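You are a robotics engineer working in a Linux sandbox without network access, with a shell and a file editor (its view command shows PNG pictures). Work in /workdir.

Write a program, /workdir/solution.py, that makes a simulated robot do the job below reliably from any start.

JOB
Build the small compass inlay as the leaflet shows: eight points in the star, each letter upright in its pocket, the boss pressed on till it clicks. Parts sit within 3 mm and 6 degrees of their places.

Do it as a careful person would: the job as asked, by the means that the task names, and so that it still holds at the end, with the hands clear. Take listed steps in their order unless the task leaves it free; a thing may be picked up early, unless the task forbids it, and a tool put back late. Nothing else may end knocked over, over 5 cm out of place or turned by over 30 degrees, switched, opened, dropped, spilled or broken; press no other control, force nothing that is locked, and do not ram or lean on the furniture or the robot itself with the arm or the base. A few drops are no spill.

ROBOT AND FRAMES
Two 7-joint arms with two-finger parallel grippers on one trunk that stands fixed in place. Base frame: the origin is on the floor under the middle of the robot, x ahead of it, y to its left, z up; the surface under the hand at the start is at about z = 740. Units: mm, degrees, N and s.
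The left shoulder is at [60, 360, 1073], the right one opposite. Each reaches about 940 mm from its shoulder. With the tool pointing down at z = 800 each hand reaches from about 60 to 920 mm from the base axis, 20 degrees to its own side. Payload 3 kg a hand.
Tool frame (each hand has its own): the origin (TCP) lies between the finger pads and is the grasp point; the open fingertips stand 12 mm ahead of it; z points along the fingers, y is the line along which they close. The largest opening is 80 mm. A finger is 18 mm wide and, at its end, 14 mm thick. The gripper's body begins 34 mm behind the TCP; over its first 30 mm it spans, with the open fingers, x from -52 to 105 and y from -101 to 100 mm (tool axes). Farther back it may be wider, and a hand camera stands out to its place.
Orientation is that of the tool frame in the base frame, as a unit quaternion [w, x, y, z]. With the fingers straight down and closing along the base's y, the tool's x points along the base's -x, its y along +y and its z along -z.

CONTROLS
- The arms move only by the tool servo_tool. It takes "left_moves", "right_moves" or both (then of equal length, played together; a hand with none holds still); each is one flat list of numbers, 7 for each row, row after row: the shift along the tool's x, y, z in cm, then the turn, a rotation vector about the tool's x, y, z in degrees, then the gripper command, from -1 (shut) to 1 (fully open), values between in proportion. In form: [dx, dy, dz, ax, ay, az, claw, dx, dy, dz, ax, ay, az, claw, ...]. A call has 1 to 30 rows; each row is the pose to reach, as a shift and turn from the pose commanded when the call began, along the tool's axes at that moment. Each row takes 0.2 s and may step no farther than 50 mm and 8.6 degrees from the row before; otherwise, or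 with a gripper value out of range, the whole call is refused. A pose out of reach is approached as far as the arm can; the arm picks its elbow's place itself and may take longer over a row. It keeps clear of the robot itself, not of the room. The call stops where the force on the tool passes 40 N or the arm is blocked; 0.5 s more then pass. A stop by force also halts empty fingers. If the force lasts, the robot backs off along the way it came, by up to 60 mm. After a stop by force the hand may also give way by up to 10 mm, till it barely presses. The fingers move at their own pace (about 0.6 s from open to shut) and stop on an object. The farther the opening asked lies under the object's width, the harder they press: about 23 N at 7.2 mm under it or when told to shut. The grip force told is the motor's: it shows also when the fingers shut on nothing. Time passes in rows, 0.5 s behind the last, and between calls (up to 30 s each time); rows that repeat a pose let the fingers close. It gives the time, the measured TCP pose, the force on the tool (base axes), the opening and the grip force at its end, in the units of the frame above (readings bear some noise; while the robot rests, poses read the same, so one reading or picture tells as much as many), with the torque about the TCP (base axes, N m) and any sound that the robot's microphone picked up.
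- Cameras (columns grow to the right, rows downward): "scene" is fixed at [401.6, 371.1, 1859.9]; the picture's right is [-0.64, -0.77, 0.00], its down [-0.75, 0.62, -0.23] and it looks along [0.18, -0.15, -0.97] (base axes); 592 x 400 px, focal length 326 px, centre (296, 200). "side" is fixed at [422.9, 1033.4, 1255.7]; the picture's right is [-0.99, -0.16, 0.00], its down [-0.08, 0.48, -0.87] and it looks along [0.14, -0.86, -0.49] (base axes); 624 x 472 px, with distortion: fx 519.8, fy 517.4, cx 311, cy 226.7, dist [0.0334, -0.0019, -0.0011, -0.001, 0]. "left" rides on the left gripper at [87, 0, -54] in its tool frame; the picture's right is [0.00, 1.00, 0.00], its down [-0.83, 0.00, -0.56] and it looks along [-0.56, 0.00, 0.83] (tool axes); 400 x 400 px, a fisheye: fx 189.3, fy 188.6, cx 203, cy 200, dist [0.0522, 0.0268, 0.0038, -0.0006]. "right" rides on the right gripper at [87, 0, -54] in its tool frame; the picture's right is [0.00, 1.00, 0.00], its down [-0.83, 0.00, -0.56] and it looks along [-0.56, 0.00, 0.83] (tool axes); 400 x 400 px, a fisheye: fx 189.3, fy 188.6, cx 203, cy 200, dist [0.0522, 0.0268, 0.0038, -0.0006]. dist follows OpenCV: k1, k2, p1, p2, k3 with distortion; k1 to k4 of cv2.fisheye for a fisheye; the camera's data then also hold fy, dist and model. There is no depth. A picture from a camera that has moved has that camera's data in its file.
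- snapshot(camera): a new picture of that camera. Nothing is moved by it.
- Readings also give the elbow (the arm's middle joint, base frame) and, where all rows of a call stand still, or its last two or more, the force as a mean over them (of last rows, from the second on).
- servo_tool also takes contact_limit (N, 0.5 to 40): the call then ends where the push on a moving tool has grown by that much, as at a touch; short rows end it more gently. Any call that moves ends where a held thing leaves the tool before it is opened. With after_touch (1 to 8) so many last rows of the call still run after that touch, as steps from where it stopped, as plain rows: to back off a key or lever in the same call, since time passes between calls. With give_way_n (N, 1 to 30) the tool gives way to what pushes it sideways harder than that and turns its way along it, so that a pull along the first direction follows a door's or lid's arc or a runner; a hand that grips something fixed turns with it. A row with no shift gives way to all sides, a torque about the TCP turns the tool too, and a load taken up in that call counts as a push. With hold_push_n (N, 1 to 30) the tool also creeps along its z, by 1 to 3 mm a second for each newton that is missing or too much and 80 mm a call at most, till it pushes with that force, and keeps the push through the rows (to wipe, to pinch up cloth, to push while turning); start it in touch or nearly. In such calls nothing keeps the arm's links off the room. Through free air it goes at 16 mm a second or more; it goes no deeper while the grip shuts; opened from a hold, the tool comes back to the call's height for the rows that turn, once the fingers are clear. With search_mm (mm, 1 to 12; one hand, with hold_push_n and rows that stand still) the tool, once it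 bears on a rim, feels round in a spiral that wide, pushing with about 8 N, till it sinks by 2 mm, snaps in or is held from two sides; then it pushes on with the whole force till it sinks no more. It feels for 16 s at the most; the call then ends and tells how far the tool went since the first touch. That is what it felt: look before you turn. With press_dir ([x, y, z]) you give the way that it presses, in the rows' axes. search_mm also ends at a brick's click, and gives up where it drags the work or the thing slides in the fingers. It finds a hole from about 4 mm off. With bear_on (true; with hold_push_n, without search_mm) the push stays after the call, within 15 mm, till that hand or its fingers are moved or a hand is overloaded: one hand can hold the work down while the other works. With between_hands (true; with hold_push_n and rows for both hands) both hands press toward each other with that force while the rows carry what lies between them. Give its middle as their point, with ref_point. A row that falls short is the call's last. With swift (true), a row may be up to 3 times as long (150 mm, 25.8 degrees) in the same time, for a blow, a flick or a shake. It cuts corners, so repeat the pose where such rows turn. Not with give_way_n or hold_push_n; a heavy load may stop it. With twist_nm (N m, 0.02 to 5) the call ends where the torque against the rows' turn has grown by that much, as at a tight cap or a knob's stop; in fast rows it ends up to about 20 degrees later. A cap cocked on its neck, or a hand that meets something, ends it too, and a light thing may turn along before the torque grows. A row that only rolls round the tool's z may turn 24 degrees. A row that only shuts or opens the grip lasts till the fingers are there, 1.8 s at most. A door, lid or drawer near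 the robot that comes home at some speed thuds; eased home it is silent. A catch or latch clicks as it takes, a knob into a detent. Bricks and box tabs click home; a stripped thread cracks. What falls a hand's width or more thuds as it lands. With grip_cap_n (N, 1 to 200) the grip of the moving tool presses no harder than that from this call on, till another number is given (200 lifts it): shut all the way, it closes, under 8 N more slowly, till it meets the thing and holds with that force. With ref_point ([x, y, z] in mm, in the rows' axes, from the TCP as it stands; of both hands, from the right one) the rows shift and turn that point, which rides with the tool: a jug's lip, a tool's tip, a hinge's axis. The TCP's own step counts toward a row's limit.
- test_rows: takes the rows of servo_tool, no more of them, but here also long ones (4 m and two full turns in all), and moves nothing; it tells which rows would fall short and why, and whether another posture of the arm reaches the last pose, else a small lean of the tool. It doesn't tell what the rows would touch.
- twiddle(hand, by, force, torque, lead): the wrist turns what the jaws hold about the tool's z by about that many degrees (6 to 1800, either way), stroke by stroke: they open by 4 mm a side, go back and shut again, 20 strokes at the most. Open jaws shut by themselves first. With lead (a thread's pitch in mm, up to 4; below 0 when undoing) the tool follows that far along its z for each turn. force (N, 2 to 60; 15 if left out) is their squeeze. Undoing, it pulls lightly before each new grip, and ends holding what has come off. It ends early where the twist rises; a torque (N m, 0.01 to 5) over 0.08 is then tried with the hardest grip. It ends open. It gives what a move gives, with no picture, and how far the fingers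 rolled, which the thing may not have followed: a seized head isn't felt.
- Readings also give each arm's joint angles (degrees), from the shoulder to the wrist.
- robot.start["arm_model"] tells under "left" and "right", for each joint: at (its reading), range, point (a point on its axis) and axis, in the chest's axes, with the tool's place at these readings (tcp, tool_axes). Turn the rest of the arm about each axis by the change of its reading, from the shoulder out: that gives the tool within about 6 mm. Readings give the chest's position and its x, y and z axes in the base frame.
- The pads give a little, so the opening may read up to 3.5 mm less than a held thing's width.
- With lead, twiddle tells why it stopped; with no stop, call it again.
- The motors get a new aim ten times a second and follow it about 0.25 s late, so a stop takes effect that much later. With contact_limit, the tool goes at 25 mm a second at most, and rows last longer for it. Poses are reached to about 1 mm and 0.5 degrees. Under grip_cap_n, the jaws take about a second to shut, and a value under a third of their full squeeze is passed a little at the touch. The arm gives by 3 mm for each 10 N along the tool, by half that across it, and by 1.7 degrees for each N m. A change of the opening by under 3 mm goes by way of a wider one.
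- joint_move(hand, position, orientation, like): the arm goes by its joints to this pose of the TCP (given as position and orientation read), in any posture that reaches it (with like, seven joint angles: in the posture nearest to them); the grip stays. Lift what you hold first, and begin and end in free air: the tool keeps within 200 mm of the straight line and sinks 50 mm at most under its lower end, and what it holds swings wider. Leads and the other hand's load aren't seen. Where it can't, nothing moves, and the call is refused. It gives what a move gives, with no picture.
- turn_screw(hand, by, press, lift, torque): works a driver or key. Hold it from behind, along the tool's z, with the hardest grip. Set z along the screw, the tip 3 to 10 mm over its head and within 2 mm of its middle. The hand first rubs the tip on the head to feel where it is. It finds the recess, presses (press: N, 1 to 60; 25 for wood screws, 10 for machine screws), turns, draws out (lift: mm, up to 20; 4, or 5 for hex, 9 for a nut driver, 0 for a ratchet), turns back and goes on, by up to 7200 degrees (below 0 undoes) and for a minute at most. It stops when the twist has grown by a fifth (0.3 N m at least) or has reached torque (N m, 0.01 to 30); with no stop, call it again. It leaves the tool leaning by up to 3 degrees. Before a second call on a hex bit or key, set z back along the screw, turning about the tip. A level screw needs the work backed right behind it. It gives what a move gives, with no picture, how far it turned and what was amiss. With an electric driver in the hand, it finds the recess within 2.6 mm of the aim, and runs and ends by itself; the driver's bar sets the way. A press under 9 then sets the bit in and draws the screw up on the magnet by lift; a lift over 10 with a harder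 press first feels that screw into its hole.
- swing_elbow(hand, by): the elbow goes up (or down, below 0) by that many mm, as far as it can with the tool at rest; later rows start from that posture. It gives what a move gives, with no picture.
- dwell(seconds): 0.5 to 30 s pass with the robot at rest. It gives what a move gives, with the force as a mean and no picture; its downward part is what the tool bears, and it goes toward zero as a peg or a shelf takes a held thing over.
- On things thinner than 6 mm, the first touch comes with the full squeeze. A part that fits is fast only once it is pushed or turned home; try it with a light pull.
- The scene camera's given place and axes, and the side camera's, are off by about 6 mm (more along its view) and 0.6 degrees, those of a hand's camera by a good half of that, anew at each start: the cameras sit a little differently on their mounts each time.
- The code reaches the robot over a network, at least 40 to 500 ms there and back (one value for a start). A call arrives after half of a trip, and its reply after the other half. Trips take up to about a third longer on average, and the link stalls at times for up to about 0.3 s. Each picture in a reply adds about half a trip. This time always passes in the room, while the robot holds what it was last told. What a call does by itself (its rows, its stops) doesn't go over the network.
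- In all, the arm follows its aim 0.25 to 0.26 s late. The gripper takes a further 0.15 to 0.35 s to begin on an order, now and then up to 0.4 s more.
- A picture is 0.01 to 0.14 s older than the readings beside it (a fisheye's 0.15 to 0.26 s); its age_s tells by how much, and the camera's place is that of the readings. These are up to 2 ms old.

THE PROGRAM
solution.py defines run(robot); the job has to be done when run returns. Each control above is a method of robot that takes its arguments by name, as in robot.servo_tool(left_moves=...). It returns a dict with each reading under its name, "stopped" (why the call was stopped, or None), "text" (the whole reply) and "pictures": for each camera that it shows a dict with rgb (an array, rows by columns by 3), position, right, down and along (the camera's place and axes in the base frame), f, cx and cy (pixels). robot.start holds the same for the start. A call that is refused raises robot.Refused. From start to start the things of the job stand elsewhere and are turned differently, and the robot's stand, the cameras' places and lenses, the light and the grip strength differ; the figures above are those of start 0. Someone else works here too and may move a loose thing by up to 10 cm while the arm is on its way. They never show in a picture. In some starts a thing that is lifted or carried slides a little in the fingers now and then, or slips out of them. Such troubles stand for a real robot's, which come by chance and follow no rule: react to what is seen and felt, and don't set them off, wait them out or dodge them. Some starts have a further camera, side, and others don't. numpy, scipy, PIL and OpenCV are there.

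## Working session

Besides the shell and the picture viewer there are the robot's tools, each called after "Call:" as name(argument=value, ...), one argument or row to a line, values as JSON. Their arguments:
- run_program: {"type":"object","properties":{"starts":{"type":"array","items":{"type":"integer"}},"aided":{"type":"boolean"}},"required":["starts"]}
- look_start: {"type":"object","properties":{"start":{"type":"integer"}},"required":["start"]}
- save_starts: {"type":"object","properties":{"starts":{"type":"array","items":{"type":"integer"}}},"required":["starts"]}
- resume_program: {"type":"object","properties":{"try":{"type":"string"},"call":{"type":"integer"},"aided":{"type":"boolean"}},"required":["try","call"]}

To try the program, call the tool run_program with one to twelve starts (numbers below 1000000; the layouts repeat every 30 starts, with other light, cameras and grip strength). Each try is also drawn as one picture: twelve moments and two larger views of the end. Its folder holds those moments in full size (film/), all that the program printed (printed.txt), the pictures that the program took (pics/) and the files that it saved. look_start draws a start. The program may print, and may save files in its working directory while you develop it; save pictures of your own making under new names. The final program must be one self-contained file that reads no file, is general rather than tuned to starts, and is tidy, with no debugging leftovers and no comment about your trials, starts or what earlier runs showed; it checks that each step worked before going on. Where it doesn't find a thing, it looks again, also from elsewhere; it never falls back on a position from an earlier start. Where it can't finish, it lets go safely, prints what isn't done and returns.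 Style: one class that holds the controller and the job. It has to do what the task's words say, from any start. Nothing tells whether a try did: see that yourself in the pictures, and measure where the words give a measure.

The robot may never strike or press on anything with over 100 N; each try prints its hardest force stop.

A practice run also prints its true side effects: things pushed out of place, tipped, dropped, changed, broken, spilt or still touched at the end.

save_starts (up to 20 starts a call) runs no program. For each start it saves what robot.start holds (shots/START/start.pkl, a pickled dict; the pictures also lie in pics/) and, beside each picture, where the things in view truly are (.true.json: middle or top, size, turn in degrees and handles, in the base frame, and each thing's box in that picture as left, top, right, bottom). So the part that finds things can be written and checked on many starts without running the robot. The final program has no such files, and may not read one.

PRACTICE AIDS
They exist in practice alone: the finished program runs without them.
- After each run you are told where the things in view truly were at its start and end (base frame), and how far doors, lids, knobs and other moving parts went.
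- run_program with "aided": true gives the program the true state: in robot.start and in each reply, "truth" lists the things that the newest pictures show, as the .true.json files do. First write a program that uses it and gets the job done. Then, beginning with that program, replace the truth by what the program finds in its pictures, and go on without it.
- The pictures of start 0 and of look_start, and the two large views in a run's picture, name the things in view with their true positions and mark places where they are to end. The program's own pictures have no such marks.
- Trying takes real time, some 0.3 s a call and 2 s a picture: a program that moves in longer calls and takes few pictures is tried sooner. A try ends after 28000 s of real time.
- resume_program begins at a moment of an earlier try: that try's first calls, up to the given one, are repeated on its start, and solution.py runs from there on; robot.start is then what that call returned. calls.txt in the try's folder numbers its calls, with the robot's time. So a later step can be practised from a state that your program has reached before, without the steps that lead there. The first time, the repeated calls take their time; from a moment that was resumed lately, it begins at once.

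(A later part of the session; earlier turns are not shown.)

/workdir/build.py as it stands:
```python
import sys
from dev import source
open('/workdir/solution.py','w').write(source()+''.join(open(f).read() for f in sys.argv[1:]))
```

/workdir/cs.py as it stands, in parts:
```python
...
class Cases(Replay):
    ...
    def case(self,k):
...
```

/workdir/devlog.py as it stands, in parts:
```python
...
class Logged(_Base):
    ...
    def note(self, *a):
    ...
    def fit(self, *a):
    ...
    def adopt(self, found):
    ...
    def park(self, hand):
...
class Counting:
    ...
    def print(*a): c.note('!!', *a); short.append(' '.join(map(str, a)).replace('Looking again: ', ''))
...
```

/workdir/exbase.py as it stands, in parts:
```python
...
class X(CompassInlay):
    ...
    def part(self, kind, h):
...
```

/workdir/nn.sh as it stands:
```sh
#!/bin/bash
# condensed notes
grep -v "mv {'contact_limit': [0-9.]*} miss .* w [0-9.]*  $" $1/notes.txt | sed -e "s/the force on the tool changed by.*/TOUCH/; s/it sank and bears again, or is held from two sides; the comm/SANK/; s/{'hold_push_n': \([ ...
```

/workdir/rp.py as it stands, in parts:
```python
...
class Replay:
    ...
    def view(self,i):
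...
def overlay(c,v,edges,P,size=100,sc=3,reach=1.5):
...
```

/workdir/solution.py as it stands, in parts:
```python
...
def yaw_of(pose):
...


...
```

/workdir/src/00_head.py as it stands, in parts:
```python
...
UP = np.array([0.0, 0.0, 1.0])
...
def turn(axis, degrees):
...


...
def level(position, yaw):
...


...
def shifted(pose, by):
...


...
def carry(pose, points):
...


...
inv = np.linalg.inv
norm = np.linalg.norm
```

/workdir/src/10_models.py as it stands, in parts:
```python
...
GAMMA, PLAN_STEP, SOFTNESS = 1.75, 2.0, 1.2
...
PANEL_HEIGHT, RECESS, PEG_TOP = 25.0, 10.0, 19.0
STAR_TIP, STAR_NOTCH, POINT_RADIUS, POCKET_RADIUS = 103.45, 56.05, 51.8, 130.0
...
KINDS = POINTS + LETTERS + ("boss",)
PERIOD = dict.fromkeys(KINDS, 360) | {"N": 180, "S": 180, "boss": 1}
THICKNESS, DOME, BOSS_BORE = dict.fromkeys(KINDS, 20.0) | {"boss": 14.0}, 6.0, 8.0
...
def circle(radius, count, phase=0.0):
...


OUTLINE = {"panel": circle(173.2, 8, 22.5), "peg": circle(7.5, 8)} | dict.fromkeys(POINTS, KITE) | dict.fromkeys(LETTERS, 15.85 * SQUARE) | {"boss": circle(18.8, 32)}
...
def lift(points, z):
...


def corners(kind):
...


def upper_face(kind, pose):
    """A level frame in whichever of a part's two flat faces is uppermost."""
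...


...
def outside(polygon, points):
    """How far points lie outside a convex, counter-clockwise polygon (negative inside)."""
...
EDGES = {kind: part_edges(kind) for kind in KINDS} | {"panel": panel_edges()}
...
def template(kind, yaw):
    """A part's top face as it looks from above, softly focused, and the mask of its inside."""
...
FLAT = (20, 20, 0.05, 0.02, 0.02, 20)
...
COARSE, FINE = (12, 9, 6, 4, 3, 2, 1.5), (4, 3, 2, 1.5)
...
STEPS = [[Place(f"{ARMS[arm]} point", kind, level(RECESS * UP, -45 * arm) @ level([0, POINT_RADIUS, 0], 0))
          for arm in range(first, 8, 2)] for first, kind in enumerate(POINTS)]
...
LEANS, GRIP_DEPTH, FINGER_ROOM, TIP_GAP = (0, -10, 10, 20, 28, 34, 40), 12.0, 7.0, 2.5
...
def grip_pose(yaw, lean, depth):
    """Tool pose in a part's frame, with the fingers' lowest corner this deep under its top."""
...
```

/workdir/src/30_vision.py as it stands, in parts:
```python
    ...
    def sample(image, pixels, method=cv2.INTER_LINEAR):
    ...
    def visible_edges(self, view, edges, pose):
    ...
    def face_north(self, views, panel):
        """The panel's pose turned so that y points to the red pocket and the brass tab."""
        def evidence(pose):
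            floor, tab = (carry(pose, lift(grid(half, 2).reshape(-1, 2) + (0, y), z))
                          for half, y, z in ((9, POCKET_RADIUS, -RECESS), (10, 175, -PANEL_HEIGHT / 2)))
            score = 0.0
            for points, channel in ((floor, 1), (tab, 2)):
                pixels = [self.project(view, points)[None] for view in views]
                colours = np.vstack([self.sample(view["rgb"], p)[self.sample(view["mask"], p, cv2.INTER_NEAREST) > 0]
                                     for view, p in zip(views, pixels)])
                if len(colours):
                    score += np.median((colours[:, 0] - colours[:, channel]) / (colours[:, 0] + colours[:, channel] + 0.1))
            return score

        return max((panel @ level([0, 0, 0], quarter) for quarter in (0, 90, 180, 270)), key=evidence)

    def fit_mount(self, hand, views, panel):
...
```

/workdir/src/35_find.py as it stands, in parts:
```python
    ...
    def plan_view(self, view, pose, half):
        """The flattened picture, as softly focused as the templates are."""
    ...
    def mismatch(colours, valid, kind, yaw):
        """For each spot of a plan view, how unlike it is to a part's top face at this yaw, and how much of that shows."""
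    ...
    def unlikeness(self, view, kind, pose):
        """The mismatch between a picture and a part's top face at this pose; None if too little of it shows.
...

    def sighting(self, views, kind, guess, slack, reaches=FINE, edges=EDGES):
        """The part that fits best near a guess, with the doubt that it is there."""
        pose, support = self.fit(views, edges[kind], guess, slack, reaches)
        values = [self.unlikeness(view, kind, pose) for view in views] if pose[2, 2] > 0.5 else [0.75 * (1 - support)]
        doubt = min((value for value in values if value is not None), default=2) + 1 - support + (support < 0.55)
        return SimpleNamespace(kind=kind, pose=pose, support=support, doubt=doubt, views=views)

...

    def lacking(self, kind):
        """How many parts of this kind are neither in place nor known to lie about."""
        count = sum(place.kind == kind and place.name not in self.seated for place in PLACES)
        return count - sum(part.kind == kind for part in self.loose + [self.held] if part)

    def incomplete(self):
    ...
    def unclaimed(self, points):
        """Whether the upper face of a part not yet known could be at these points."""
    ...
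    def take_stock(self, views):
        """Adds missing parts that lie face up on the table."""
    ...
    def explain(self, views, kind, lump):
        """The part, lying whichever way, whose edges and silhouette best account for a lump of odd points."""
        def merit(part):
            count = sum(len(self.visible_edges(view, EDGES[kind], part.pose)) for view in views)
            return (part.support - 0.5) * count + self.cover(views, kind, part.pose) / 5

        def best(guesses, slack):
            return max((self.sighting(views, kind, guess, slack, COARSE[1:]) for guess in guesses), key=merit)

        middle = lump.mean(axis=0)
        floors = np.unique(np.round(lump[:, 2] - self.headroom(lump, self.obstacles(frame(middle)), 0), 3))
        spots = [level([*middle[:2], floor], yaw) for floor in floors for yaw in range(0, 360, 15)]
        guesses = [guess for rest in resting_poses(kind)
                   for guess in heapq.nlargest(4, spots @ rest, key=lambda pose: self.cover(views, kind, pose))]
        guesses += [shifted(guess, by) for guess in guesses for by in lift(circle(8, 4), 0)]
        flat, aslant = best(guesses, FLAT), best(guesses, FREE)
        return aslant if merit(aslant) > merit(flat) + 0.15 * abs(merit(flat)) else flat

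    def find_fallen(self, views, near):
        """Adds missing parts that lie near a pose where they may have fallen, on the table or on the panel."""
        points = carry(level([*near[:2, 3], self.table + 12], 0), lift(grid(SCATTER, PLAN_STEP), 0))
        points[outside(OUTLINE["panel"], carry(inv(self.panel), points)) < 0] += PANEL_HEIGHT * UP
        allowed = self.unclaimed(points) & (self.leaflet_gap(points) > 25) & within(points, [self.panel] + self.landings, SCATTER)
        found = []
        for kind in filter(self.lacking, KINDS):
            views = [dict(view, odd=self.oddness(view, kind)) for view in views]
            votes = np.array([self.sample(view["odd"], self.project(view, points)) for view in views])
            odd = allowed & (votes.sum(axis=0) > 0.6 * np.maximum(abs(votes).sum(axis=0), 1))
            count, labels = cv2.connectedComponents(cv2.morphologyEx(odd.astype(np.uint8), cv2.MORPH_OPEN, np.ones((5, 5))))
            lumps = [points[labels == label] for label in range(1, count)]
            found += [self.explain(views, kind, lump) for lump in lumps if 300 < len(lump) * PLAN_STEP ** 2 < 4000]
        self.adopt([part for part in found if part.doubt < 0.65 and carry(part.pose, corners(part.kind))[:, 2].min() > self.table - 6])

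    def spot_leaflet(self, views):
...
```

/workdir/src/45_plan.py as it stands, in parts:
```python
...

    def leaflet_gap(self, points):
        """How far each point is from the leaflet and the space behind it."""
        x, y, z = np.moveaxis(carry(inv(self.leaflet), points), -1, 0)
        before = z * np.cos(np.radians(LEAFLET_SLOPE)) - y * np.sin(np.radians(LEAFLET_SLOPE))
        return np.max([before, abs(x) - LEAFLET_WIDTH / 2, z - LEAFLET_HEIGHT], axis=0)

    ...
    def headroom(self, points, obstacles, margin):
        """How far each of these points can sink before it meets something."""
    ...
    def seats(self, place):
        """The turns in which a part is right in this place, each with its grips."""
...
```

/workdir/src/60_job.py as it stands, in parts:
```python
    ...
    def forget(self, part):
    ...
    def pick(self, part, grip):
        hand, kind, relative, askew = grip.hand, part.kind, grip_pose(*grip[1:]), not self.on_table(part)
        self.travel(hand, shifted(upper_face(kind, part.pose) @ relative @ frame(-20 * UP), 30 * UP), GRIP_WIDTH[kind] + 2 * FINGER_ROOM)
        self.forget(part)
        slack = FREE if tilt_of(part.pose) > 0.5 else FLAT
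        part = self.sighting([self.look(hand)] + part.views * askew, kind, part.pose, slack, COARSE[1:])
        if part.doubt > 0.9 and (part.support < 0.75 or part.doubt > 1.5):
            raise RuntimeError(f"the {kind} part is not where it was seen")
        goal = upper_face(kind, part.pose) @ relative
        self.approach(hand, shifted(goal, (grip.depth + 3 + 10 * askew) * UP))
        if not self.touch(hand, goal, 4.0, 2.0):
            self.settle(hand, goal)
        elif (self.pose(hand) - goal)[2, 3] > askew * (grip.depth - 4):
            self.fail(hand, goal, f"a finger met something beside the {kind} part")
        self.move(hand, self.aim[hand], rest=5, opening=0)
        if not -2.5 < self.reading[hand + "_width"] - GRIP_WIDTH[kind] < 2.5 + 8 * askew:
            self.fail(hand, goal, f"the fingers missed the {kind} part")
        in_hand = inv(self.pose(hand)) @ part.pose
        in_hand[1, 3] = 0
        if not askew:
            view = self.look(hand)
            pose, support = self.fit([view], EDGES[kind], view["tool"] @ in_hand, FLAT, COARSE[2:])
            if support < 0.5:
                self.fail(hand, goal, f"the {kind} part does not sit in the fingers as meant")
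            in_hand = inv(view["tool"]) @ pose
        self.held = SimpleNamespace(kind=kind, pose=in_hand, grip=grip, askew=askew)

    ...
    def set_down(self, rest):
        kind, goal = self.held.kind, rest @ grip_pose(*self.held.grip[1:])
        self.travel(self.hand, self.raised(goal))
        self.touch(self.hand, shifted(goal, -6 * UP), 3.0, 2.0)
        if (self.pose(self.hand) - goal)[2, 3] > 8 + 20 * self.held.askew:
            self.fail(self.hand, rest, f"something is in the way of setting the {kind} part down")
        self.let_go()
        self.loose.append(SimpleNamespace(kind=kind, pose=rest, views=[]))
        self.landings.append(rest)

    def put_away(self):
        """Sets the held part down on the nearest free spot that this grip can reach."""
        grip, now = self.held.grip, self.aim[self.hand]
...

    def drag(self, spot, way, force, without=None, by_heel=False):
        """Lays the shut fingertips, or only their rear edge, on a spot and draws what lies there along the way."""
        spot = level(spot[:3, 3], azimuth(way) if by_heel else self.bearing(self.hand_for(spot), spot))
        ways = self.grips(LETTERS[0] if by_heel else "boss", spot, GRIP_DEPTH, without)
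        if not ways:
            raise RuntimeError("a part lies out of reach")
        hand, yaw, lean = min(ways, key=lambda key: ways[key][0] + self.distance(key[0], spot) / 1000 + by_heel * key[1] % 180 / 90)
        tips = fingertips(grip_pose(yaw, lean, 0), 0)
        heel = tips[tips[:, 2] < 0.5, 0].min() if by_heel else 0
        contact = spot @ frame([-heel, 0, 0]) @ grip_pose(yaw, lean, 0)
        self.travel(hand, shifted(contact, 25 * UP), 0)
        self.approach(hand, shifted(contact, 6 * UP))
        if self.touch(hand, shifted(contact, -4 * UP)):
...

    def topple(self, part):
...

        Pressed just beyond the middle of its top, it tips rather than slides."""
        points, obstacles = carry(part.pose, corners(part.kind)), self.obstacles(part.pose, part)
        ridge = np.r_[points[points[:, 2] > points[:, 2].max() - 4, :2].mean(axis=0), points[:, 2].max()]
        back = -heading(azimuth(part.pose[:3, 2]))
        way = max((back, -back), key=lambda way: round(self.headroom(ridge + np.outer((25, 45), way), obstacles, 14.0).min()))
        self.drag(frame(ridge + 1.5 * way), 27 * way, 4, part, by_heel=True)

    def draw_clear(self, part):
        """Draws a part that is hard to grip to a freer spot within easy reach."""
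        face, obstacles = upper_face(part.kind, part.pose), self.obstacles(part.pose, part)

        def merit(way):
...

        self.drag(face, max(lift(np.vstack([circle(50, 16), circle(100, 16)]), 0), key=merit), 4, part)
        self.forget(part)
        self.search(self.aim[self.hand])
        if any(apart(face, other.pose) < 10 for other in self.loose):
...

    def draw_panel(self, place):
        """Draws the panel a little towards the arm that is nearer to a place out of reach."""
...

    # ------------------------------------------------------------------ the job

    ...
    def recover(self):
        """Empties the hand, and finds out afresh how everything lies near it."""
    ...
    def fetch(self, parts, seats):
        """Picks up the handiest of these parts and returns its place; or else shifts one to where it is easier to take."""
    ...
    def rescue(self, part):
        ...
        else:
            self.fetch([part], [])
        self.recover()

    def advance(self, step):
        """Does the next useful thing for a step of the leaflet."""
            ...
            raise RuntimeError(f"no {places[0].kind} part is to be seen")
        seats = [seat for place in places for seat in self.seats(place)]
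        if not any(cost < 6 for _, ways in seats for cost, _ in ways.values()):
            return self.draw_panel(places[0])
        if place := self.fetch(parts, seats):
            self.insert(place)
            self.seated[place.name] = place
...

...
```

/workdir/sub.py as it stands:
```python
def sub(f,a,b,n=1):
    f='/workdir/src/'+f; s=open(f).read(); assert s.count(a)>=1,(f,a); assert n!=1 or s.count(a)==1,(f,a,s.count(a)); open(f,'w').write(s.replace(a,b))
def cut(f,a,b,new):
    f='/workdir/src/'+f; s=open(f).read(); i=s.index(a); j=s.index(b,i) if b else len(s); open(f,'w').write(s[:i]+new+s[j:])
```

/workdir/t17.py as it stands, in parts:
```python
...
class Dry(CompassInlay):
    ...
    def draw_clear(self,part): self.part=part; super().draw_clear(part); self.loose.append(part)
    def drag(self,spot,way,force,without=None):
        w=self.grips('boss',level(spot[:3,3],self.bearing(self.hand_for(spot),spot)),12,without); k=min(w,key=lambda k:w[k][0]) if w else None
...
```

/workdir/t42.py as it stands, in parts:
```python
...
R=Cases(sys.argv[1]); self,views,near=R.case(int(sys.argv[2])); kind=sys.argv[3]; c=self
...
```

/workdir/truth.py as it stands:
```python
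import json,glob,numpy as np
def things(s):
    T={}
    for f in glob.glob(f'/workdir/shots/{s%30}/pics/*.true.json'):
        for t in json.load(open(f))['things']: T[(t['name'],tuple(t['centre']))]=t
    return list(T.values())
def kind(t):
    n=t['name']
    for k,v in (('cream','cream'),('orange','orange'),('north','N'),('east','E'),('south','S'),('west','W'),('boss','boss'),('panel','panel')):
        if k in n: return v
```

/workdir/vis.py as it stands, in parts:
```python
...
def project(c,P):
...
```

View /workdir/v/a.png

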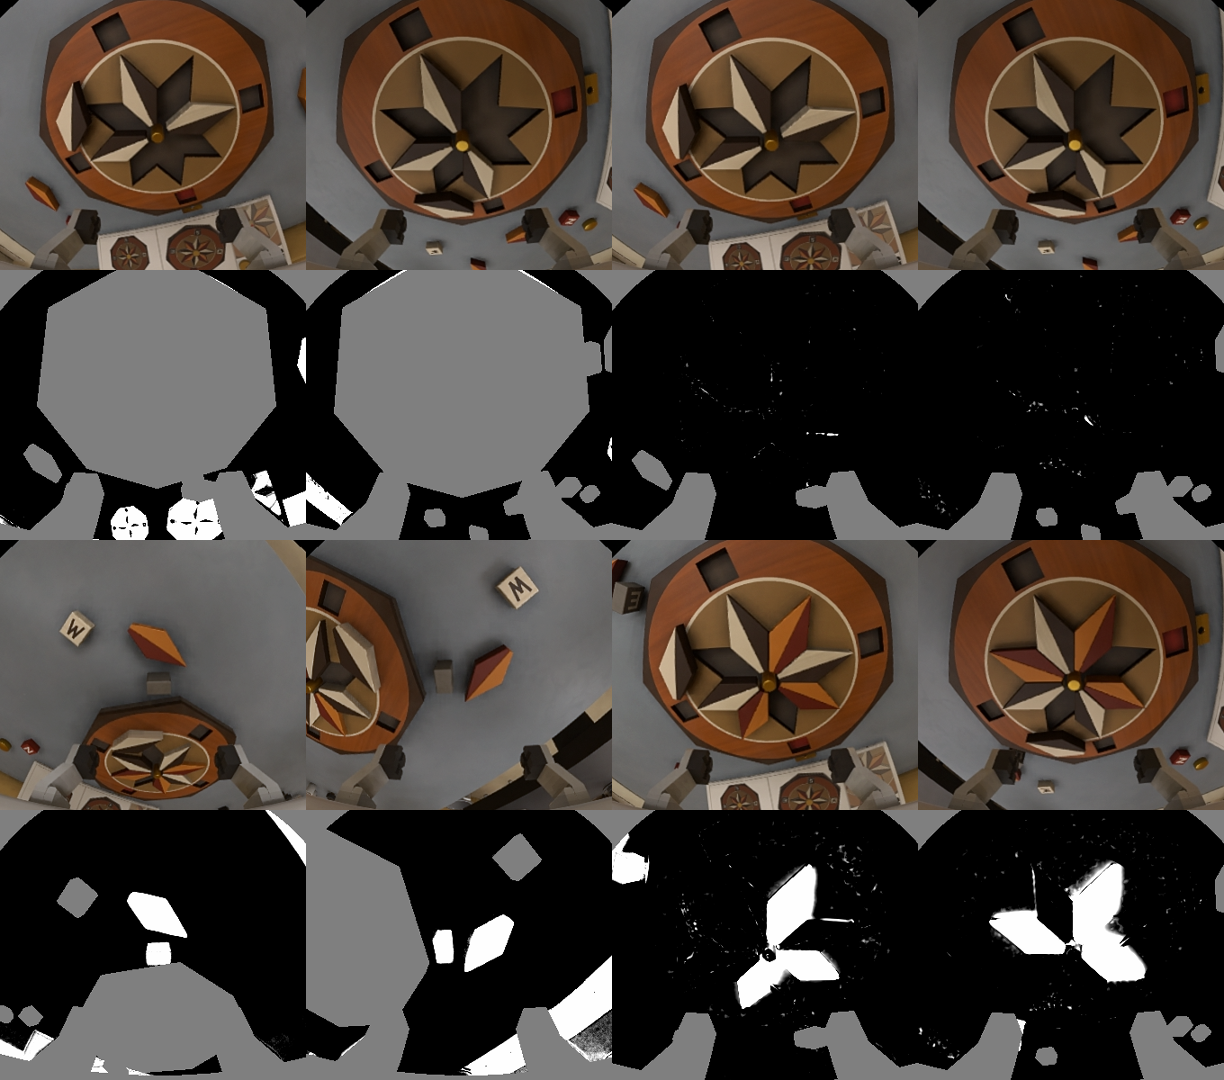

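```bash
cd /workdir && python - <<'E'
from sub import *
cut('35_find.py','    def sighting(self','    def lacking','''    def shows(self, view, points):
        """The share of these points that a picture shows."""
        return self.sample(view["mask"], self.project(view, points)[None], cv2.INTER_NEAREST).mean()

    def sighting(self, views, kind, guess, slack, reaches=FINE, edges=EDGES):
        """The part that fits best near a guess, with the doubt that it is there."""
        pose, support = self.fit(views, edges[kind], guess, slack, reaches)
        if pose[2, 2] > 0.5:
            values = [self.unlikeness(view, kind, pose) for view in views]
        else:
            values = [0.75 * (1 - support) for view in views if self.shows(view, carry(pose, corners(kind))) > 0.7]
        doubt = min((value for value in values if value is not None), default=2) + 1 - support + (support < 0.55)
        return SimpleNamespace(kind=kind, pose=pose, support=support, doubt=doubt, views=views)

    def matches(self, view, kind, middle, half, allowed):
        """The level poses round a point at which a picture looks most like a part's top face."""
        border, yaws = len(template(kind, 0)[1]) // 2, range(0, PERIOD[kind], 12)
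        points, colours, valid = self.plan_view(view, level(middle, 0), half + border * PLAN_STEP)
        points = points[border:-border, border:-border]
        faults = np.array([unlike + np.maximum(3 * (0.9 - shown), 0)
                           for unlike, shown in (self.mismatch(colours, valid, kind, yaw) for yaw in yaws)])
        best, poses = np.where(allowed(points), faults.min(axis=0), 1), []
        while len(poses) < 10 and best.min() < 0.9:
            spot = np.unravel_index(best.argmin(), best.shape)
            poses.append(level(points[spot], yaws[faults.argmin(axis=0)[spot]]))
            best[norm(points - points[spot], axis=-1) < 16] = 1
        return poses

    def sightings(self, view, kind):
        """Parts of this kind, not yet known, that a picture shows lying face up on the table."""
        camera, top = view["pose"][:3, 3], self.table + THICKNESS[kind]

        def allowed(points):
            background = camera + (points - camera) * (camera[2] - self.table) / (camera[2] - top)
            return self.unclaimed(points) & (self.panel_gap(points) > 10) & (self.leaflet_gap(background) > 15)

        found = [self.sighting([view], kind, pose, FLAT) for pose in self.matches(view, kind, [*view["tool"][:2, 3], top], 300, allowed)]
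        return [part for part in found if part.doubt < 0.7 and allowed(part.pose[:3, 3])]

''')
sub('35_find.py','''        guesses += [shifted(guess, by) for guess in guesses for by in lift(circle(8, 4), 0)]
''','''        guesses += [shifted(guess, by) for guess in guesses for by in lift(circle(8, 4), 0)]
        guesses += [pose for view, floor in itertools.product(views, floors)
                    for pose in self.matches(view, kind, [*middle[:2], floor + THICKNESS[kind]], 30, self.unclaimed)]
''')
sub('35_find.py','''points[outside(OUTLINE["panel"], carry(inv(self.panel), points)) < 0] += PANEL_HEIGHT * UP''','''points[self.panel_gap(points) < 0] += PANEL_HEIGHT * UP''')
sub('35_find.py','< 4000]','< 7000]')
sub('45_plan.py','''    def leaflet_gap(self''','''    def panel_gap(self, points):
        return outside(OUTLINE["panel"], carry(inv(self.panel), points))

    def leaflet_gap(self''')
sub('60_job.py','def drag(self, spot, way, force, without=None, by_heel=False)','def drag(self, spot, way, force, by_heel=False)')
sub('60_job.py','spot, GRIP_DEPTH, without)','spot, GRIP_DEPTH)')
sub('60_job.py','''        points, obstacles = carry(part.pose, corners(part.kind)), self.obstacles(part.pose, part)
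''','''        self.forget(part)
        points, obstacles = carry(part.pose, corners(part.kind)), self.obstacles(part.pose)
''')
sub('60_job.py','27 * way, 4, part, by_heel=True)','27 * way, 4, by_heel=True)')
sub('60_job.py','''        face, obstacles = upper_face(part.kind, part.pose), self.obstacles(part.pose, part)
''','''        self.forget(part)
        face, obstacles = upper_face(part.kind, part.pose), self.obstacles(part.pose)
''')
sub('60_job.py','''key=merit), 4, part)
        self.forget(part)
''','''key=merit), 4)
''')
sub('60_job.py','''        kind, goal = self.held.kind, rest @ grip_pose(*self.held.grip[1:])
''','''        kind, askew, goal = self.held.kind, self.held.askew, rest @ grip_pose(*self.held.grip[1:])
''')
sub('60_job.py','8 + 20 * self.held.askew:','8 + 20 * askew:')
sub('60_job.py','''        self.loose.append(SimpleNamespace(kind=kind, pose=rest, views=[]))
        self.landings.append(rest)
''','''        self.landings.append(rest)
        if not askew:
            self.loose.append(SimpleNamespace(kind=kind, pose=rest, views=[]))
''')
sub('60_job.py','''            self.fetch([part], [])
        self.recover()
''','''            self.fetch([part], [])
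        if self.held or self.incomplete():
            self.recover()
''')
E
sed -i 's/def drag(self,spot,way,force,without=None):/def drag(self,spot,way,force,by_heel=False):\n        without=getattr(self,"part",None); self.part=None/' t17.py
cat > t44.py <<'E'
from cs import *
from truth import kind as tkind
for run in sys.argv[1:]:
    run,_,sel=run.partition(':'); R=Cases(run)
    for k in (eval(sel) if sel else range(len(R.cases))):
        c,views,near=R.case(k); n=len(c.loose); t0=time.time()
        T={str(t['centre']):t for i in R.cases[k][0] for t in R.L[i][4] or [] if tkind(t) in KINDS}
        c.find_fallen(views,near); m=len(c.loose); c.take_stock(views); out=[]
        for j,p in enumerate(c.loose[n:]):
            mid=carry(p.pose,corners(p.kind)).mean(0); t=min((t for t in T.values() if tkind(t)==p.kind),key=lambda t:norm(t['centre']-mid),default=None)
            e=norm(t['centre']-mid) if t else 999; dt=abs(t['tilt']-np.degrees(np.arccos(np.clip(p.pose[2,2],-1,1)))) if t else 0
            out.append(f"{'s' if n+j>=m else ''}{p.kind[0]} t{t and t['tilt']} z{t and t['centre'][2]:.0f} d{p.doubt:.2f}"+(f' BAD e{e:.0f} dt{dt:.0f}' if e>7 or dt>12 else ''))
        print(run[-2:],k,' '.join(out),'LACK '+str([x for x in KINDS if c.lacking(x)]) if c.incomplete() else '',f'{time.time()-t0:.0f}s',flush=True)
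E
ls runs/020_start62 runs/020_start68 | head -20; export OMP_NUM_THREADS=1; (python t44.py "028_start65:[0,2,4,6,7,8,10,12,13,15,17,19]" "028_start63:[0,1,2,5,7,39]" > o1.txt 2>&1 &  python t44.py 020_start62 > o2.txt 2>&1; wait); paste -sd'|' o1.txt; paste -sd'|' o2.txt
```

```text
runs/020_start62:
calls.txt
cases.pkl
film
film.png
log0.pkl
log1.pkl
log2.pkl
notes.txt
pics
printed.txt
solution.py

runs/020_start68:
calls.txt
cases.pkl
film
film.png
log0.pkl
log1.pkl
Still running in the background as job /tmp/bash_jobs.1000/907c34f102c4 (pid 2819).
```

```bash
cd /workdir && paste -sd'|' o1.txt; paste -sd'|' o2.txt
```

```text
65 0 c t90 z757 d0.40 BAD e10 dt0  14s|65 2 c t180 z750 d0.53 BAD e11 dt0  11s|65 4 c t0 z775 d0.18 BAD e11 dt0  21s|65 6 c t0 z775 d0.18 BAD e10 dt0  69s|65 7 c t0 z775 d0.15 BAD e11 dt0  60s|65 8 c t0 z775 d0.19 BAD e106 dt90 LACK ['orange'] 34s|65 10 c t0 z765 d0.24 BAD e180 dt180 LACK ['orange'] 43s|65 12 o t0 z750 d0.16 BAD e11 dt0 LACK ['cream'] 37s|65 13 E t0 z775 d0.24 sc t0 z775 d0.40 BAD e42 dt0  36s|65 15 W t180 z750 d0.20 sc t0 z765 d0.62 BAD e331 dt0  21s|65 17 N t0 z775 d0.19 sc t0 z775 d0.31 BAD e53 dt0  33s|65 19 b t180 z750 d0.09 sc t0 z775 d0.47 BAD e37 dt0  24s|63 0 c t0 z775 d0.09 BAD e11 dt0  21s|63 1 c t170 z771 d0.30 BAD e12 dt1  20s|63 2 c t180 z750 d0.22 BAD e10 dt0  24s|63 5 c t180 z750 d0.40 BAD e12 dt0  15s|63 7 o t90 z757 d0.24 BAD e10 dt0  14s|63 39 E t90 z756 d0.08 BAD e203 dt55 o t0 z750 d0.20 BAD e11 dt0  179s
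62 0 c t0 z775 d0.13 BAD e10 dt0  20s|62 1 c t0 z750 d0.12 BAD e11 dt0  13s|62 2 c t0 z775 d0.11 BAD e11 dt0  22s|62 3 c t0 z750 d0.08 BAD e11 dt0  29s|62 4 o t0 z775 d0.21 BAD e11 dt0  25s|62 5 o t0 z750 d0.11 BAD e11 dt0  15s|62 6 o t0 z775 d0.20 BAD e10 dt0  23s|62 7 o t0 z775 d0.19 BAD e11 dt0  23s|62 8 o t0 z750 d0.11 BAD e11 dt0  15s|62 9 o t0 z750 d0.27 BAD e11 dt0  19s|62 10 o t0 z775 d0.28 BAD e11 dt0  25s|62 11 o t0 z750 d0.17 BAD e11 dt0  15s|62 12 S t25 z780 d0.19  19s|62 13 S t25 z780 d0.20  21s|62 14 S t0 z750 d0.14  11s|62 15 E t90 z756 d0.05  11s|62 16 E t90 z756 d0.33  11s|62 17 E t90 z756 d0.23  15s|62 18 E t90 z756 d0.33  6s|62 19 E t90 z756 d0.23  6s|62 20 E t90 z756 d0.31  6s|62 21 E t90 z756 d0.34  6s|62 22 N t180 z750 d0.16 LACK ['E'] 20s|62 23 E t90 z756 d0.43 sN t0 z750 d0.07  28s|62 24 b t180 z750 d0.11 LACK ['E'] 18s|62 25 b t0 z750 d0.28 E t90 z756 d0.40  27s
```

```bash
cd /workdir && cat > t43.py <<'E'
from cs import *
R=Cases('028_start63'); c,views,near=R.case(39); c.lacking=lambda k:int(k=='E' and not any(p.kind=='E' for p in c.loose))
ex=c.explain
def e(views,kind,lump):
    if lump[:,0].mean()>400: return SimpleNamespace(doubt=9)
    p=ex(views,kind,lump); print(lump.mean(0),len(lump)*4,p.pose[:3,3],p.support,p.doubt,[(len(c.visible_edges(v,EDGES[kind],p.pose)),c.shows(v,carry(p.pose,corners(kind)))) for v in views]); return p
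c.explain=e; c.find_fallen(views,near); p=c.loose[-1]
cv2.imwrite('v/a.png',np.hstack([overlay(c,v,EDGES['E'],p.pose,130,3) for v in views if len(c.visible_edges(v,EDGES['E'],p.pose))]))
E
python t43.py
```

```text
[311.28 191.49 752.  ] 704 [305.92 197.1  756.98] 0.5720737488565102 7.898752936572109 [(22, np.float64(0.2222222222222222)), (190, np.float64(1.0)), (0, np.float64(0.0)), (0, np.float64(0.0))]
[ 314.82 -123.79  752.  ] 2016 [ 390.67 -113.29  801.68] 0.953059274794125 0.08214626911028133 [(5, np.float64(0.1111111111111111)), (82, np.float64(1.0)), (0, np.float64(0.0)), (0, np.float64(0.0))]
```

View /workdir/v/a.png

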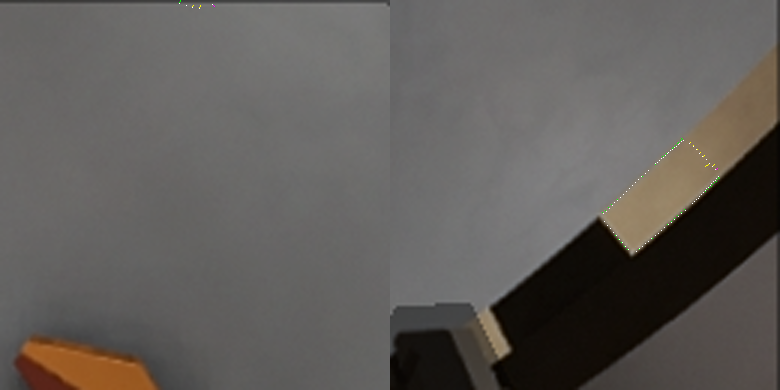

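```bash
cd /workdir && python - <<'E'
from sub import *
sub('35_find.py','''        self.adopt([part for part in found if part.doubt < 0.65 and carry(part.pose, corners(part.kind))[:, 2].min() > self.table - 6])
''','''        self.adopt([part for part in found if part.doubt < 0.65 and self.grounded(part)])

    def grounded(self, part):
        """Whether a part rests on something, rather than floating in the air or lying under the table's top."""
        points = carry(part.pose, corners(part.kind))
        return points[:, 2].min() > self.table - 6 and self.headroom(points, self.obstacles(part.pose), 12.0).min() < 8
''')
E
cat > ex12.py <<'E'

_advance, _insert2 = Logged.advance, Logged.insert
def _shove(self, way, twist):
    known = self.panel
    spots = [self.panel @ level([x, y, 0], 0) for x, y in circle(POCKET_RADIUS, 4, 45)]
    spot = max(spots[1:3] + spots[:1] + spots[3:], key=lambda s: (s - self.panel)[:3, 3] @ turn('z', twist) @ way - 1e4 * (s[0, 3] > 760))
    self.drag(spot, np.array(way, float), 25)
    self.park(self.hand); self.panel = known; self.note('!! SHOVED', way)
def _adv(self, step):
    n = len(self.seated)
    if n in SHOVES: _shove(self, *SHOVES.pop(n))
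    if n == 5 and not hasattr(Logged, 'drew'):
        Logged.drew = 1; self.draw_panel(STEPS[2][0])
    _advance(self, step)
SHOVES = {1: (np.array([-60., 25, 0]), 0), 9: (np.array([0., -70, 0]), 30)}
Logged.advance = _adv
E
python build.py devlog.py ex12.py
```

```text
(no output)
```

Call:
run_program(
  starts=[59],
  aided=true,
)

```text
start 59: the program ran to its end; ended at 863 s after 427 calls; force stops 2, the hardest at 40 N; side effects: none; picture: runs/029_start59/film.png
truly, at the start (base frame, mm): routed inlay panel middle [671.0, 7.0, 762.0], turned -94.0 degrees; cream compass point middle [619.0, 295.0, 750.0], turned 40.0 degrees; cream compass point middle [698.0, -278.0, 750.0], turned 118.0 degrees; cream compass point middle [633.0, -423.0, 750.0], turned -42.0 degrees; cream compass point middle [812.0, 349.0, 750.0], turned -46.0 degrees; orange compass point middle [508.0, -216.0, 750.0], turned 75.0 degrees; orange compass point middle [651.0, 425.0, 750.0], turned -46.0 degrees; orange compass point middle [550.0, -312.0, 750.0], turned -1.0 degrees; orange compass point middle [766.0, 262.0, 750.0], turned -84.0 degrees; north letter tile middle [793.0, -218.0, 750.0], turned 40.0 degrees; east letter tile middle [700.0, 514.0, 750.0], turned 159.0 degrees; south letter tile middle [521.0, 420.0, 750.0], turned 154.0 degrees; west letter tile middle [608.0, -219.0, 750.0], turned 91.0 degrees; brass center boss middle [874.0, -252.0, 750.0], turned 168.0 degrees
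truly, at the end (base frame, mm): routed inlay panel middle [670.0, 7.0, 762.0], turned -94.0 degrees; cream compass point middle [660.0, 66.0, 765.0], turned -4.0 degrees; cream compass point middle [653.0, -49.0, 765.0], turned 176.0 degrees; cream compass point middle [599.0, 12.0, 765.0], turned 85.0 degrees; cream compass point middle [714.0, 4.0, 765.0], turned -94.0 degrees; orange compass point middle [612.0, -30.0, 765.0], turned 131.0 degrees; orange compass point middle [618.0, 51.0, 765.0], turned 41.0 degrees; orange compass point middle [695.0, -36.0, 765.0], turned -139.0 degrees; orange compass point middle [700.0, 46.0, 765.0], turned -49.0 degrees; north letter tile middle [786.0, 0.0, 765.0], turned -94.0 degrees; east letter tile middle [648.0, -121.0, 765.0], turned -94.0 degrees; south letter tile middle [527.0, 17.0, 765.0], turned -94.0 degrees; west letter tile middle [665.0, 137.0, 765.0], turned -94.0 degrees; brass center boss middle [656.0, 8.0, 785.0], turned 74.0 degrees; black clamp knob middle [603.0, 585.0, 751.0], turned 90.0 degrees; sample box lid flap middle [603.0, -644.0, 741.0], turned to 0.0 degrees (shut 90.0, open 0.0)
truly, parts that move: sample box lid flap turns from 90 (shut) to 0 (open) degrees: 0 at the start, 0 to 0 on the way, 0 at the end; sample box left lid wing turns from 90 (shut) to 0 (open) degrees: 0 at the start, 0 to 0 on the way, 0 at the end; sample box lid turns from 90 (shut) to 0 (open) degrees: 0 at the start, 0 to 0 on the way, 0 at the end
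The compass is built.
```

```bash
cd /workdir && grep -B7 -A3 "SHOVED" runs/029_start59/notes.txt | cut -c1-150; grep -A5 "DRAG.* 25$" runs/029_start59/notes.txt | sed -n 7,14p | cut -c1-150; grep -B2 "passed its" runs/029_start59/notes.txt | cut -c1-150
```

```text
[63 141s p22]     mv {'contact_limit': 2.0} miss [ 0.2 -2.2 -0.3] F [-0.8, 0.0, 0.1] w 37.7 the force on the tool changed by as much as was asked; the
[70 152s p25]    meas west point [-0.1 -0.3 -0.3] [ 0.  -0.   0.1] 0.12 
[70 152s p25]  DRAG [570.4 105.9 764.9] [-60.  25.   0.] 25
[72 159s p25]     mv {'contact_limit': 4.0} miss [ 1.2  0.3 -1.2] F [-0.2, -0.3, 0.0] w 0.0  
[74 162s p25]     mv {'contact_limit': 3.0} miss [ 0.8 -0.2  4.2] F [0.3, -0.4, -0.3] w 0.0 the force on the tool changed by as much as was asked; the
[75 164s p25]     mv {'hold_push_n': 25} miss [0. 0. 0.] F [-8.2, 3.8, 25.8] w 0.0  
[76 165s p25]     mv {'hold_push_n': 25} miss [ 56.6 -23.4   0. ] F [-0.2, 0.3, -0.3] w 0.0 the force on the tool passed its limit at 40 N (the readin
[79 170s p25] !! SHOVED [-60.  25.   0.]
[79 170s p25] PICK cream [806.1 344.4 759.9] ('left', 67.5, 0) 10.5
[82 178s p26]     mv {'contact_limit': 4.0} miss [-0.3  0.2  0.1] F [0.1, -0.6, 0.0] w 51.9  
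[84 181s p26]     mv {'contact_limit': 4.0} miss [-0.8  0.3 -0.1] F [0.0, 1.0, 0.0] w 51.9  
--
[289 585s p73]     mv {'hold_push_n': 8, 'search_mm': 4} miss [-1.1 -0.5 -7.1] F [1.1, -1.5, 5.0] w 31.3  
[296 596s p76]    meas letter S [-0.1  0.8  0.7] [-0.  -0.   0.2] 0.20 
[296 596s p76]  DRAG [741.6 -89.3 764.9] [  0. -70.   0.] 25
[300 607s p76]     mv {'contact_limit': 4.0} miss [-0.4  0.6  0.6] F [0.2, 0.9, -0.5] w 0.1  
[304 612s p76]     mv {'contact_limit': 3.0} miss [-0.5 -0.   4.1] F [-0.3, 1.0, -0.1] w 0.1 the force on the tool changed by as much as was asked; th
[305 614s p76]     mv {'hold_push_n': 25} miss [0.2 0.1 0. ] F [-12.7, -6.4, 26.8] w 0.1  
[306 619s p76]     mv {'hold_push_n': 25} miss [ 1.6 18.7 -0.1] F [-1.4, -0.1, 2.7] w 0.1 the force on the tool passed its limit at 40 N (the readings
[309 625s p76] !! SHOVED [  0. -70.   0.]
[309 625s p76] PICK N [ 792.1 -217.5  759.9] ('right', 90, -10) 12.0
[312 634s p77]     mv {'contact_limit': 4.0} miss [ 0.6  0.1 -1.2] F [-0.7, -0.4, -0.8] w 45.3  
[315 638s p77]     mv {'contact_limit': 4.0} miss [-0.3  0.6  0. ] F [0.3, -0.1, -0.3] w 45.3  
--
[178 347s p49]  DRAG [570.2 105.9 764.9] [-21.5  12.7  -0. ] 25
[182 358s p49]     mv {'contact_limit': 4.0} miss [-0.7 -0.2 -0.8] F [-0.6, -0.9, -0.3] w 0.1  
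[186 363s p49]     mv {'contact_limit': 3.0} miss [-0.8 -0.1  4.1] F [0.0, 0.4, 0.0] w 0.1 the force on the tool changed by as much as was asked; the 
[187 364s p49]     mv {'hold_push_n': 25} miss [ 0.2 -0.1 -0.1] F [-9.1, 5.4, 24.8] w 0.1  
[188 370s p49]     mv {'hold_push_n': 25} miss [ 8.1 -5.4  0.4] F [12.5, -7.2, 25.5] w 0.1  
[189 371s p49]     SHORT [ -7.5   5.1 -14.8] [0.5 1.1 0.1] (np.float64(466.7467398223316), np.float64(-0.05879139085706697), np.float64(25.08374668323
--
[74 162s p25]     mv {'contact_limit': 3.0} miss [ 0.8 -0.2  4.2] F [0.3, -0.4, -0.3] w 0.0 the force on the tool changed by as much as was asked; the
[75 164s p25]     mv {'hold_push_n': 25} miss [0. 0. 0.] F [-8.2, 3.8, 25.8] w 0.0  
[76 165s p25]     mv {'hold_push_n': 25} miss [ 56.6 -23.4   0. ] F [-0.2, 0.3, -0.3] w 0.0 the force on the tool passed its limit at 40 N (the readin
--
[304 612s p76]     mv {'contact_limit': 3.0} miss [-0.5 -0.   4.1] F [-0.3, 1.0, -0.1] w 0.1 the force on the tool changed by as much as was asked; th
[305 614s p76]     mv {'hold_push_n': 25} miss [0.2 0.1 0. ] F [-12.7, -6.4, 26.8] w 0.1  
[306 619s p76]     mv {'hold_push_n': 25} miss [ 1.6 18.7 -0.1] F [-1.4, -0.1, 2.7] w 0.1 the force on the tool passed its limit at 40 N (the readings
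```

```bash
cd /workdir && python - <<'E'
from sub import *
cut('60_job.py','    def draw_panel(self','    # ------------------------------------------------------------------ the job','')
sub('60_job.py','''        seats = [seat for place in places for seat in self.seats(place)]
        if not any(cost < 6 for _, ways in seats for cost, _ in ways.values()):
            return self.draw_panel(places[0])
        if place := self.fetch(parts, seats):
''','''        if place := self.fetch(parts, [seat for place in places for seat in self.seats(place)]):
''')
E
cat > ex12.py <<'E'

_advance, _insert2, _inspect = Logged.advance, Logged.insert, Logged.inspect
def _shove(self, when):
    if (key := (when, len(self.seated))) in SHOVES:
        x, y, a = SHOVES.pop(key); self.panel = shifted(self.panel, (x, y, 0)) @ level([0, 0, 0], a); self.note('!! SHOVED', key)
def _adv(self, step): _shove(self, 'a'); _advance(self, step)
def _ins(self, place): _shove(self, 'i'); _insert2(self, place)
def _insp(self, places): _shove(self, 'p'); return _inspect(self, places)
SHOVES = {('a', 1): (-60, 70, 10), ('i', 2): (0, -95, -25), ('p', 4): (-50, 50, 15), ('i', 6): (-20, 12, 3), ('a', 8): (-90, 0, 0), ('p', 10): (10, -12, 0), ('i', 12): (-30, -80, 20)}
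Logged.advance, Logged.insert, Logged.inspect = _adv, _ins, _insp
E
python build.py devlog.py ex12.py
```

```text
(no output)
```

Call:
run_program(
  starts=[57],
  aided=true,
)

```text
start 57: the program ran to its end; ended at 1583 s after 616 calls; force stops 0; side effects: none; picture: runs/030_start57/film.png
truly, at the start (base frame, mm): routed inlay panel middle [697.0, 35.0, 762.0], turned -90.0 degrees; cream compass point middle [812.0, 239.0, 750.0], turned 86.0 degrees; cream compass point middle [619.0, -186.0, 750.0], turned 84.0 degrees; cream compass point middle [408.0, -142.0, 750.0], turned -12.0 degrees; cream compass point middle [782.0, 441.0, 750.0], turned 65.0 degrees; orange compass point middle [699.0, -453.0, 750.0], turned -163.0 degrees; orange compass point middle [645.0, 324.0, 750.0], turned 69.0 degrees; orange compass point middle [774.0, -250.0, 750.0], turned -19.0 degrees; orange compass point middle [411.0, 216.0, 750.0], turned 71.0 degrees; north letter tile middle [549.0, -391.0, 750.0], turned 121.0 degrees; east letter tile middle [611.0, 441.0, 750.0], turned -85.0 degrees; south letter tile middle [623.0, 238.0, 750.0], turned 157.0 degrees; west letter tile middle [702.0, -303.0, 750.0], turned -143.0 degrees; brass center boss middle [772.0, -346.0, 750.0], turned 123.0 degrees
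truly, at the end (base frame, mm): routed inlay panel middle [695.0, 35.0, 762.0], turned -90.0 degrees; cream compass point middle [681.0, 92.0, 765.0], turned -1.0 degrees; cream compass point middle [681.0, -22.0, 765.0], turned 180.0 degrees; cream compass point middle [625.0, 34.0, 765.0], turned 90.0 degrees; cream compass point middle [740.0, 35.0, 765.0], turned -90.0 degrees; orange compass point middle [641.0, -6.0, 765.0], turned 135.0 degrees; orange compass point middle [722.0, 74.0, 765.0], turned -45.0 degrees; orange compass point middle [723.0, -7.0, 765.0], turned -135.0 degrees; orange compass point middle [641.0, 75.0, 765.0], turned 44.0 degrees; north letter tile middle [682.0, 165.0, 765.0], turned 0.0 degrees; east letter tile middle [811.0, 35.0, 765.0], turned 0.0 degrees; south letter tile middle [680.0, -96.0, 765.0], turned 180.0 degrees; west letter tile middle [551.0, 36.0, 765.0], turned 0.0 degrees; brass center boss middle [681.0, 35.0, 785.0], turned 122.0 degrees; black clamp knob middle [603.0, 585.0, 751.0], turned 90.0 degrees; sample box lid flap middle [603.0, -644.0, 741.0], turned to 0.0 degrees (shut 90.0, open 0.0)
truly, parts that move: sample box lid flap turns from 90 (shut) to 0 (open) degrees: 0 at the start, 0 to 0 on the way, 0 at the end; sample box left lid wing turns from 90 (shut) to 0 (open) degrees: 0 at the start, 0 to 0 on the way, 0 at the end; sample box right lid wing turns from 90 (shut) to 0 (open) degrees: 0 at the start, 0 to 0 on the way, 0 at the end; sample box lid turns from 90 (shut) to 0 (open) degrees: 0 at the start, 0 to 0 on the way, 0 at the end
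the hand met something on its way down. | the place of the west point is out of reach with this grip. | the panel has moved. | the north-west point did not go in. | the place of the letter S is out of reach with this grip. | The compass is built.
```

```bash
cd /workdir && ./nn.sh runs/030_start57 | grep "panel\|!!\|INSERT\|SET\|CASE" | cut -c1-100 | head -90
```

```text
[55 133s p21] INSERT west point
[69 161s p25] !! SHOVED ('a', 1)
[79 177s p27] INSERT south point
[81 182s p28] panel False [0. 0.] 0.0 s0.18
[83 185s p29] panel False [0. 0.] 0.0 s0.16
[83 185s p29] panel True [79.2 46.9] -99.9 s0.98
[86 193s p30] !! Looking again: the hand met something on its way down.
[88 197s p31] SET DOWN [428.1 35.3 759.9]
[113 254s p41] CASE 0 ([31, 32, 39, 40], [23, 24]) []
[121 298s p43] INSERT east point
[142 341s p49] !! SHOVED ('i', 2)
[142 341s p49] INSERT west point
[142 341s p49] !! Looking again: the place of the west point is out of reach with this grip.
[144 348s p50] panel False [0. 0.] 0.0 s0.17
[144 348s p50] panel False [0. 0.] 0.0 s0.53
[146 351s p51] panel False [-0. 0.] 0.0 s0.56
[146 351s p51] panel True [-4.2 -2. ] -18.8 s0.97
[146 351s p51] SET DOWN [ 476.6 -114.4 759.9]
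[174 420s p61] CASE 1 ([51, 52, 59, 60], [45, 46]) []
[182 464s p63] INSERT north point
[205 511s p69] INSERT east point
[214 529s p71] !! SHOVED ('p', 4)
[218 536s p73] panel False [0. 0.] -0.0 s0.19
[218 536s p73] !! Looking again: the panel has moved.
[224 547s p75] panel False [0. 0.] -0.0 s0.22
[224 547s p75] panel False [0. 0.] -0.0 s0.19
[226 552s p76] panel False [0. 0.] -0.0 s0.20
[226 552s p76] panel True [61.4 35.8] -15.0 s0.97
[240 577s p80] INSERT north-east point
[261 622s p86] INSERT south-east point
[286 686s p92] !! SHOVED ('i', 6)
[286 686s p92] INSERT south-west point
[288 690s p93] panel False [0. 0.] -0.0 s0.33
[290 693s p94] panel False [0. 0.] -0.0 s0.25
[290 693s p94] panel True [12.9 19. ] -93.0 s0.99
[315 755s p100] INSERT north-west point
[358 973s p105] !! Looking again: the north-west point did not go in.
[360 976s p106] SET DOWN [ 532.4 -170.4 759.9]
[404 1076s p116] CASE 2 ([106, 107, 114, 115], [96, 97]) []
[412 1107s p118] INSERT south-east point
[437 1165s p124] !! SHOVED ('a', 8)
[445 1179s p126] INSERT letter S
[447 1182s p127] panel False [ 0. -0.] 0.0 s0.18
[449 1186s p128] panel False [ 0. -0.] 0.0 s0.19
[449 1186s p128] panel True [-90. 0.4] 180.0 s0.97
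[449 1186s p128] !! Looking again: the place of the letter S is out of reach with this grip.
[451 1188s p129] SET DOWN [ 552.3 -143.2 759.9]
[473 1246s p135] CASE 3 ([129, 130, 133, 134], [122, 123]) []
[482 1295s p137] INSERT letter S
[506 1357s p143] INSERT letter W
[514 1374s p145] !! SHOVED ('p', 10)
[518 1384s p147] panel True [-10.4 11.5] 0.0 s0.90
[530 1406s p149] INSERT letter E
[556 1455s p155] INSERT letter N
[595 1540s p163] !! SHOVED ('i', 12)
[595 1540s p163] INSERT boss
[597 1545s p164] panel False [0. 0.] -0.0 s0.21
[599 1547s p165] panel False [0. 0.] -0.0 s0.21
[599 1547s p165] panel True [55.4 64.8] -20.0 s0.98
[616 1583s p169] !! The compass is built.
```

```bash
cd /workdir && python - <<'E'
from sub import *
sub('30_vision.py','''"""The panel's pose turned so that y points to the red pocket and the brass tab."""''','''"""The panel's pose with y to the north: as it last lay, or at first to the red pocket and the brass tab."""''')
sub('30_vision.py','''        return max((panel @ level([0, 0, 0], quarter) for quarter in (0, 90, 180, 270)), key=evidence)
''','''        turns = [panel @ level([0, 0, 0], quarter) for quarter in (0, 90, 180, 270)]
        if self.album:
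            return min(turns, key=lambda pose: abs(yaw_of(inv(self.album[0]["panel"]) @ pose)))
        return max(turns, key=evidence)
''')
E
cp -r src src_bak3; python build.py; awk 'length>120' solution.py | wc -l; wc -l solution.py; which black ruff yapf autopep8; grep -n '.\{121,\}' src/[0-9]*.py | cut -d: -f1 | uniq -c
python - <<'E'
import ast,re
s=open('/workdir/solution.py').read(); t=ast.parse(s)
names=[n.name for n in ast.walk(t) if isinstance(n,ast.FunctionDef)]+[x.id for n in t.body if isinstance(n,ast.Assign) for tt in n.targets for x in ast.walk(tt) if isinstance(x,ast.Name)]
print([n for n in names if len(re.findall(r'\b'+n+r'\b',s))<2])
E
```

```text
48
1427 solution.py
      6 src/10_models.py
      5 src/30_vision.py
      8 src/35_find.py
      8 src/40_motion.py
      5 src/45_plan.py
      5 src/50_survey.py
     11 src/60_job.py
['run', '__init__']which: no black in (/usr/local/sbin:/usr/local/bin:/usr/sbin:/usr/bin:/sbin:/bin)
which: no ruff in (/usr/local/sbin:/usr/local/bin:/usr/sbin:/usr/bin:/sbin:/bin)
which: no yapf in (/usr/local/sbin:/usr/local/bin:/usr/sbin:/usr/bin:/sbin:/bin)
which: no autopep8 in (/usr/local/sbin:/usr/local/bin:/usr/sbin:/usr/bin:/sbin:/bin)
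```

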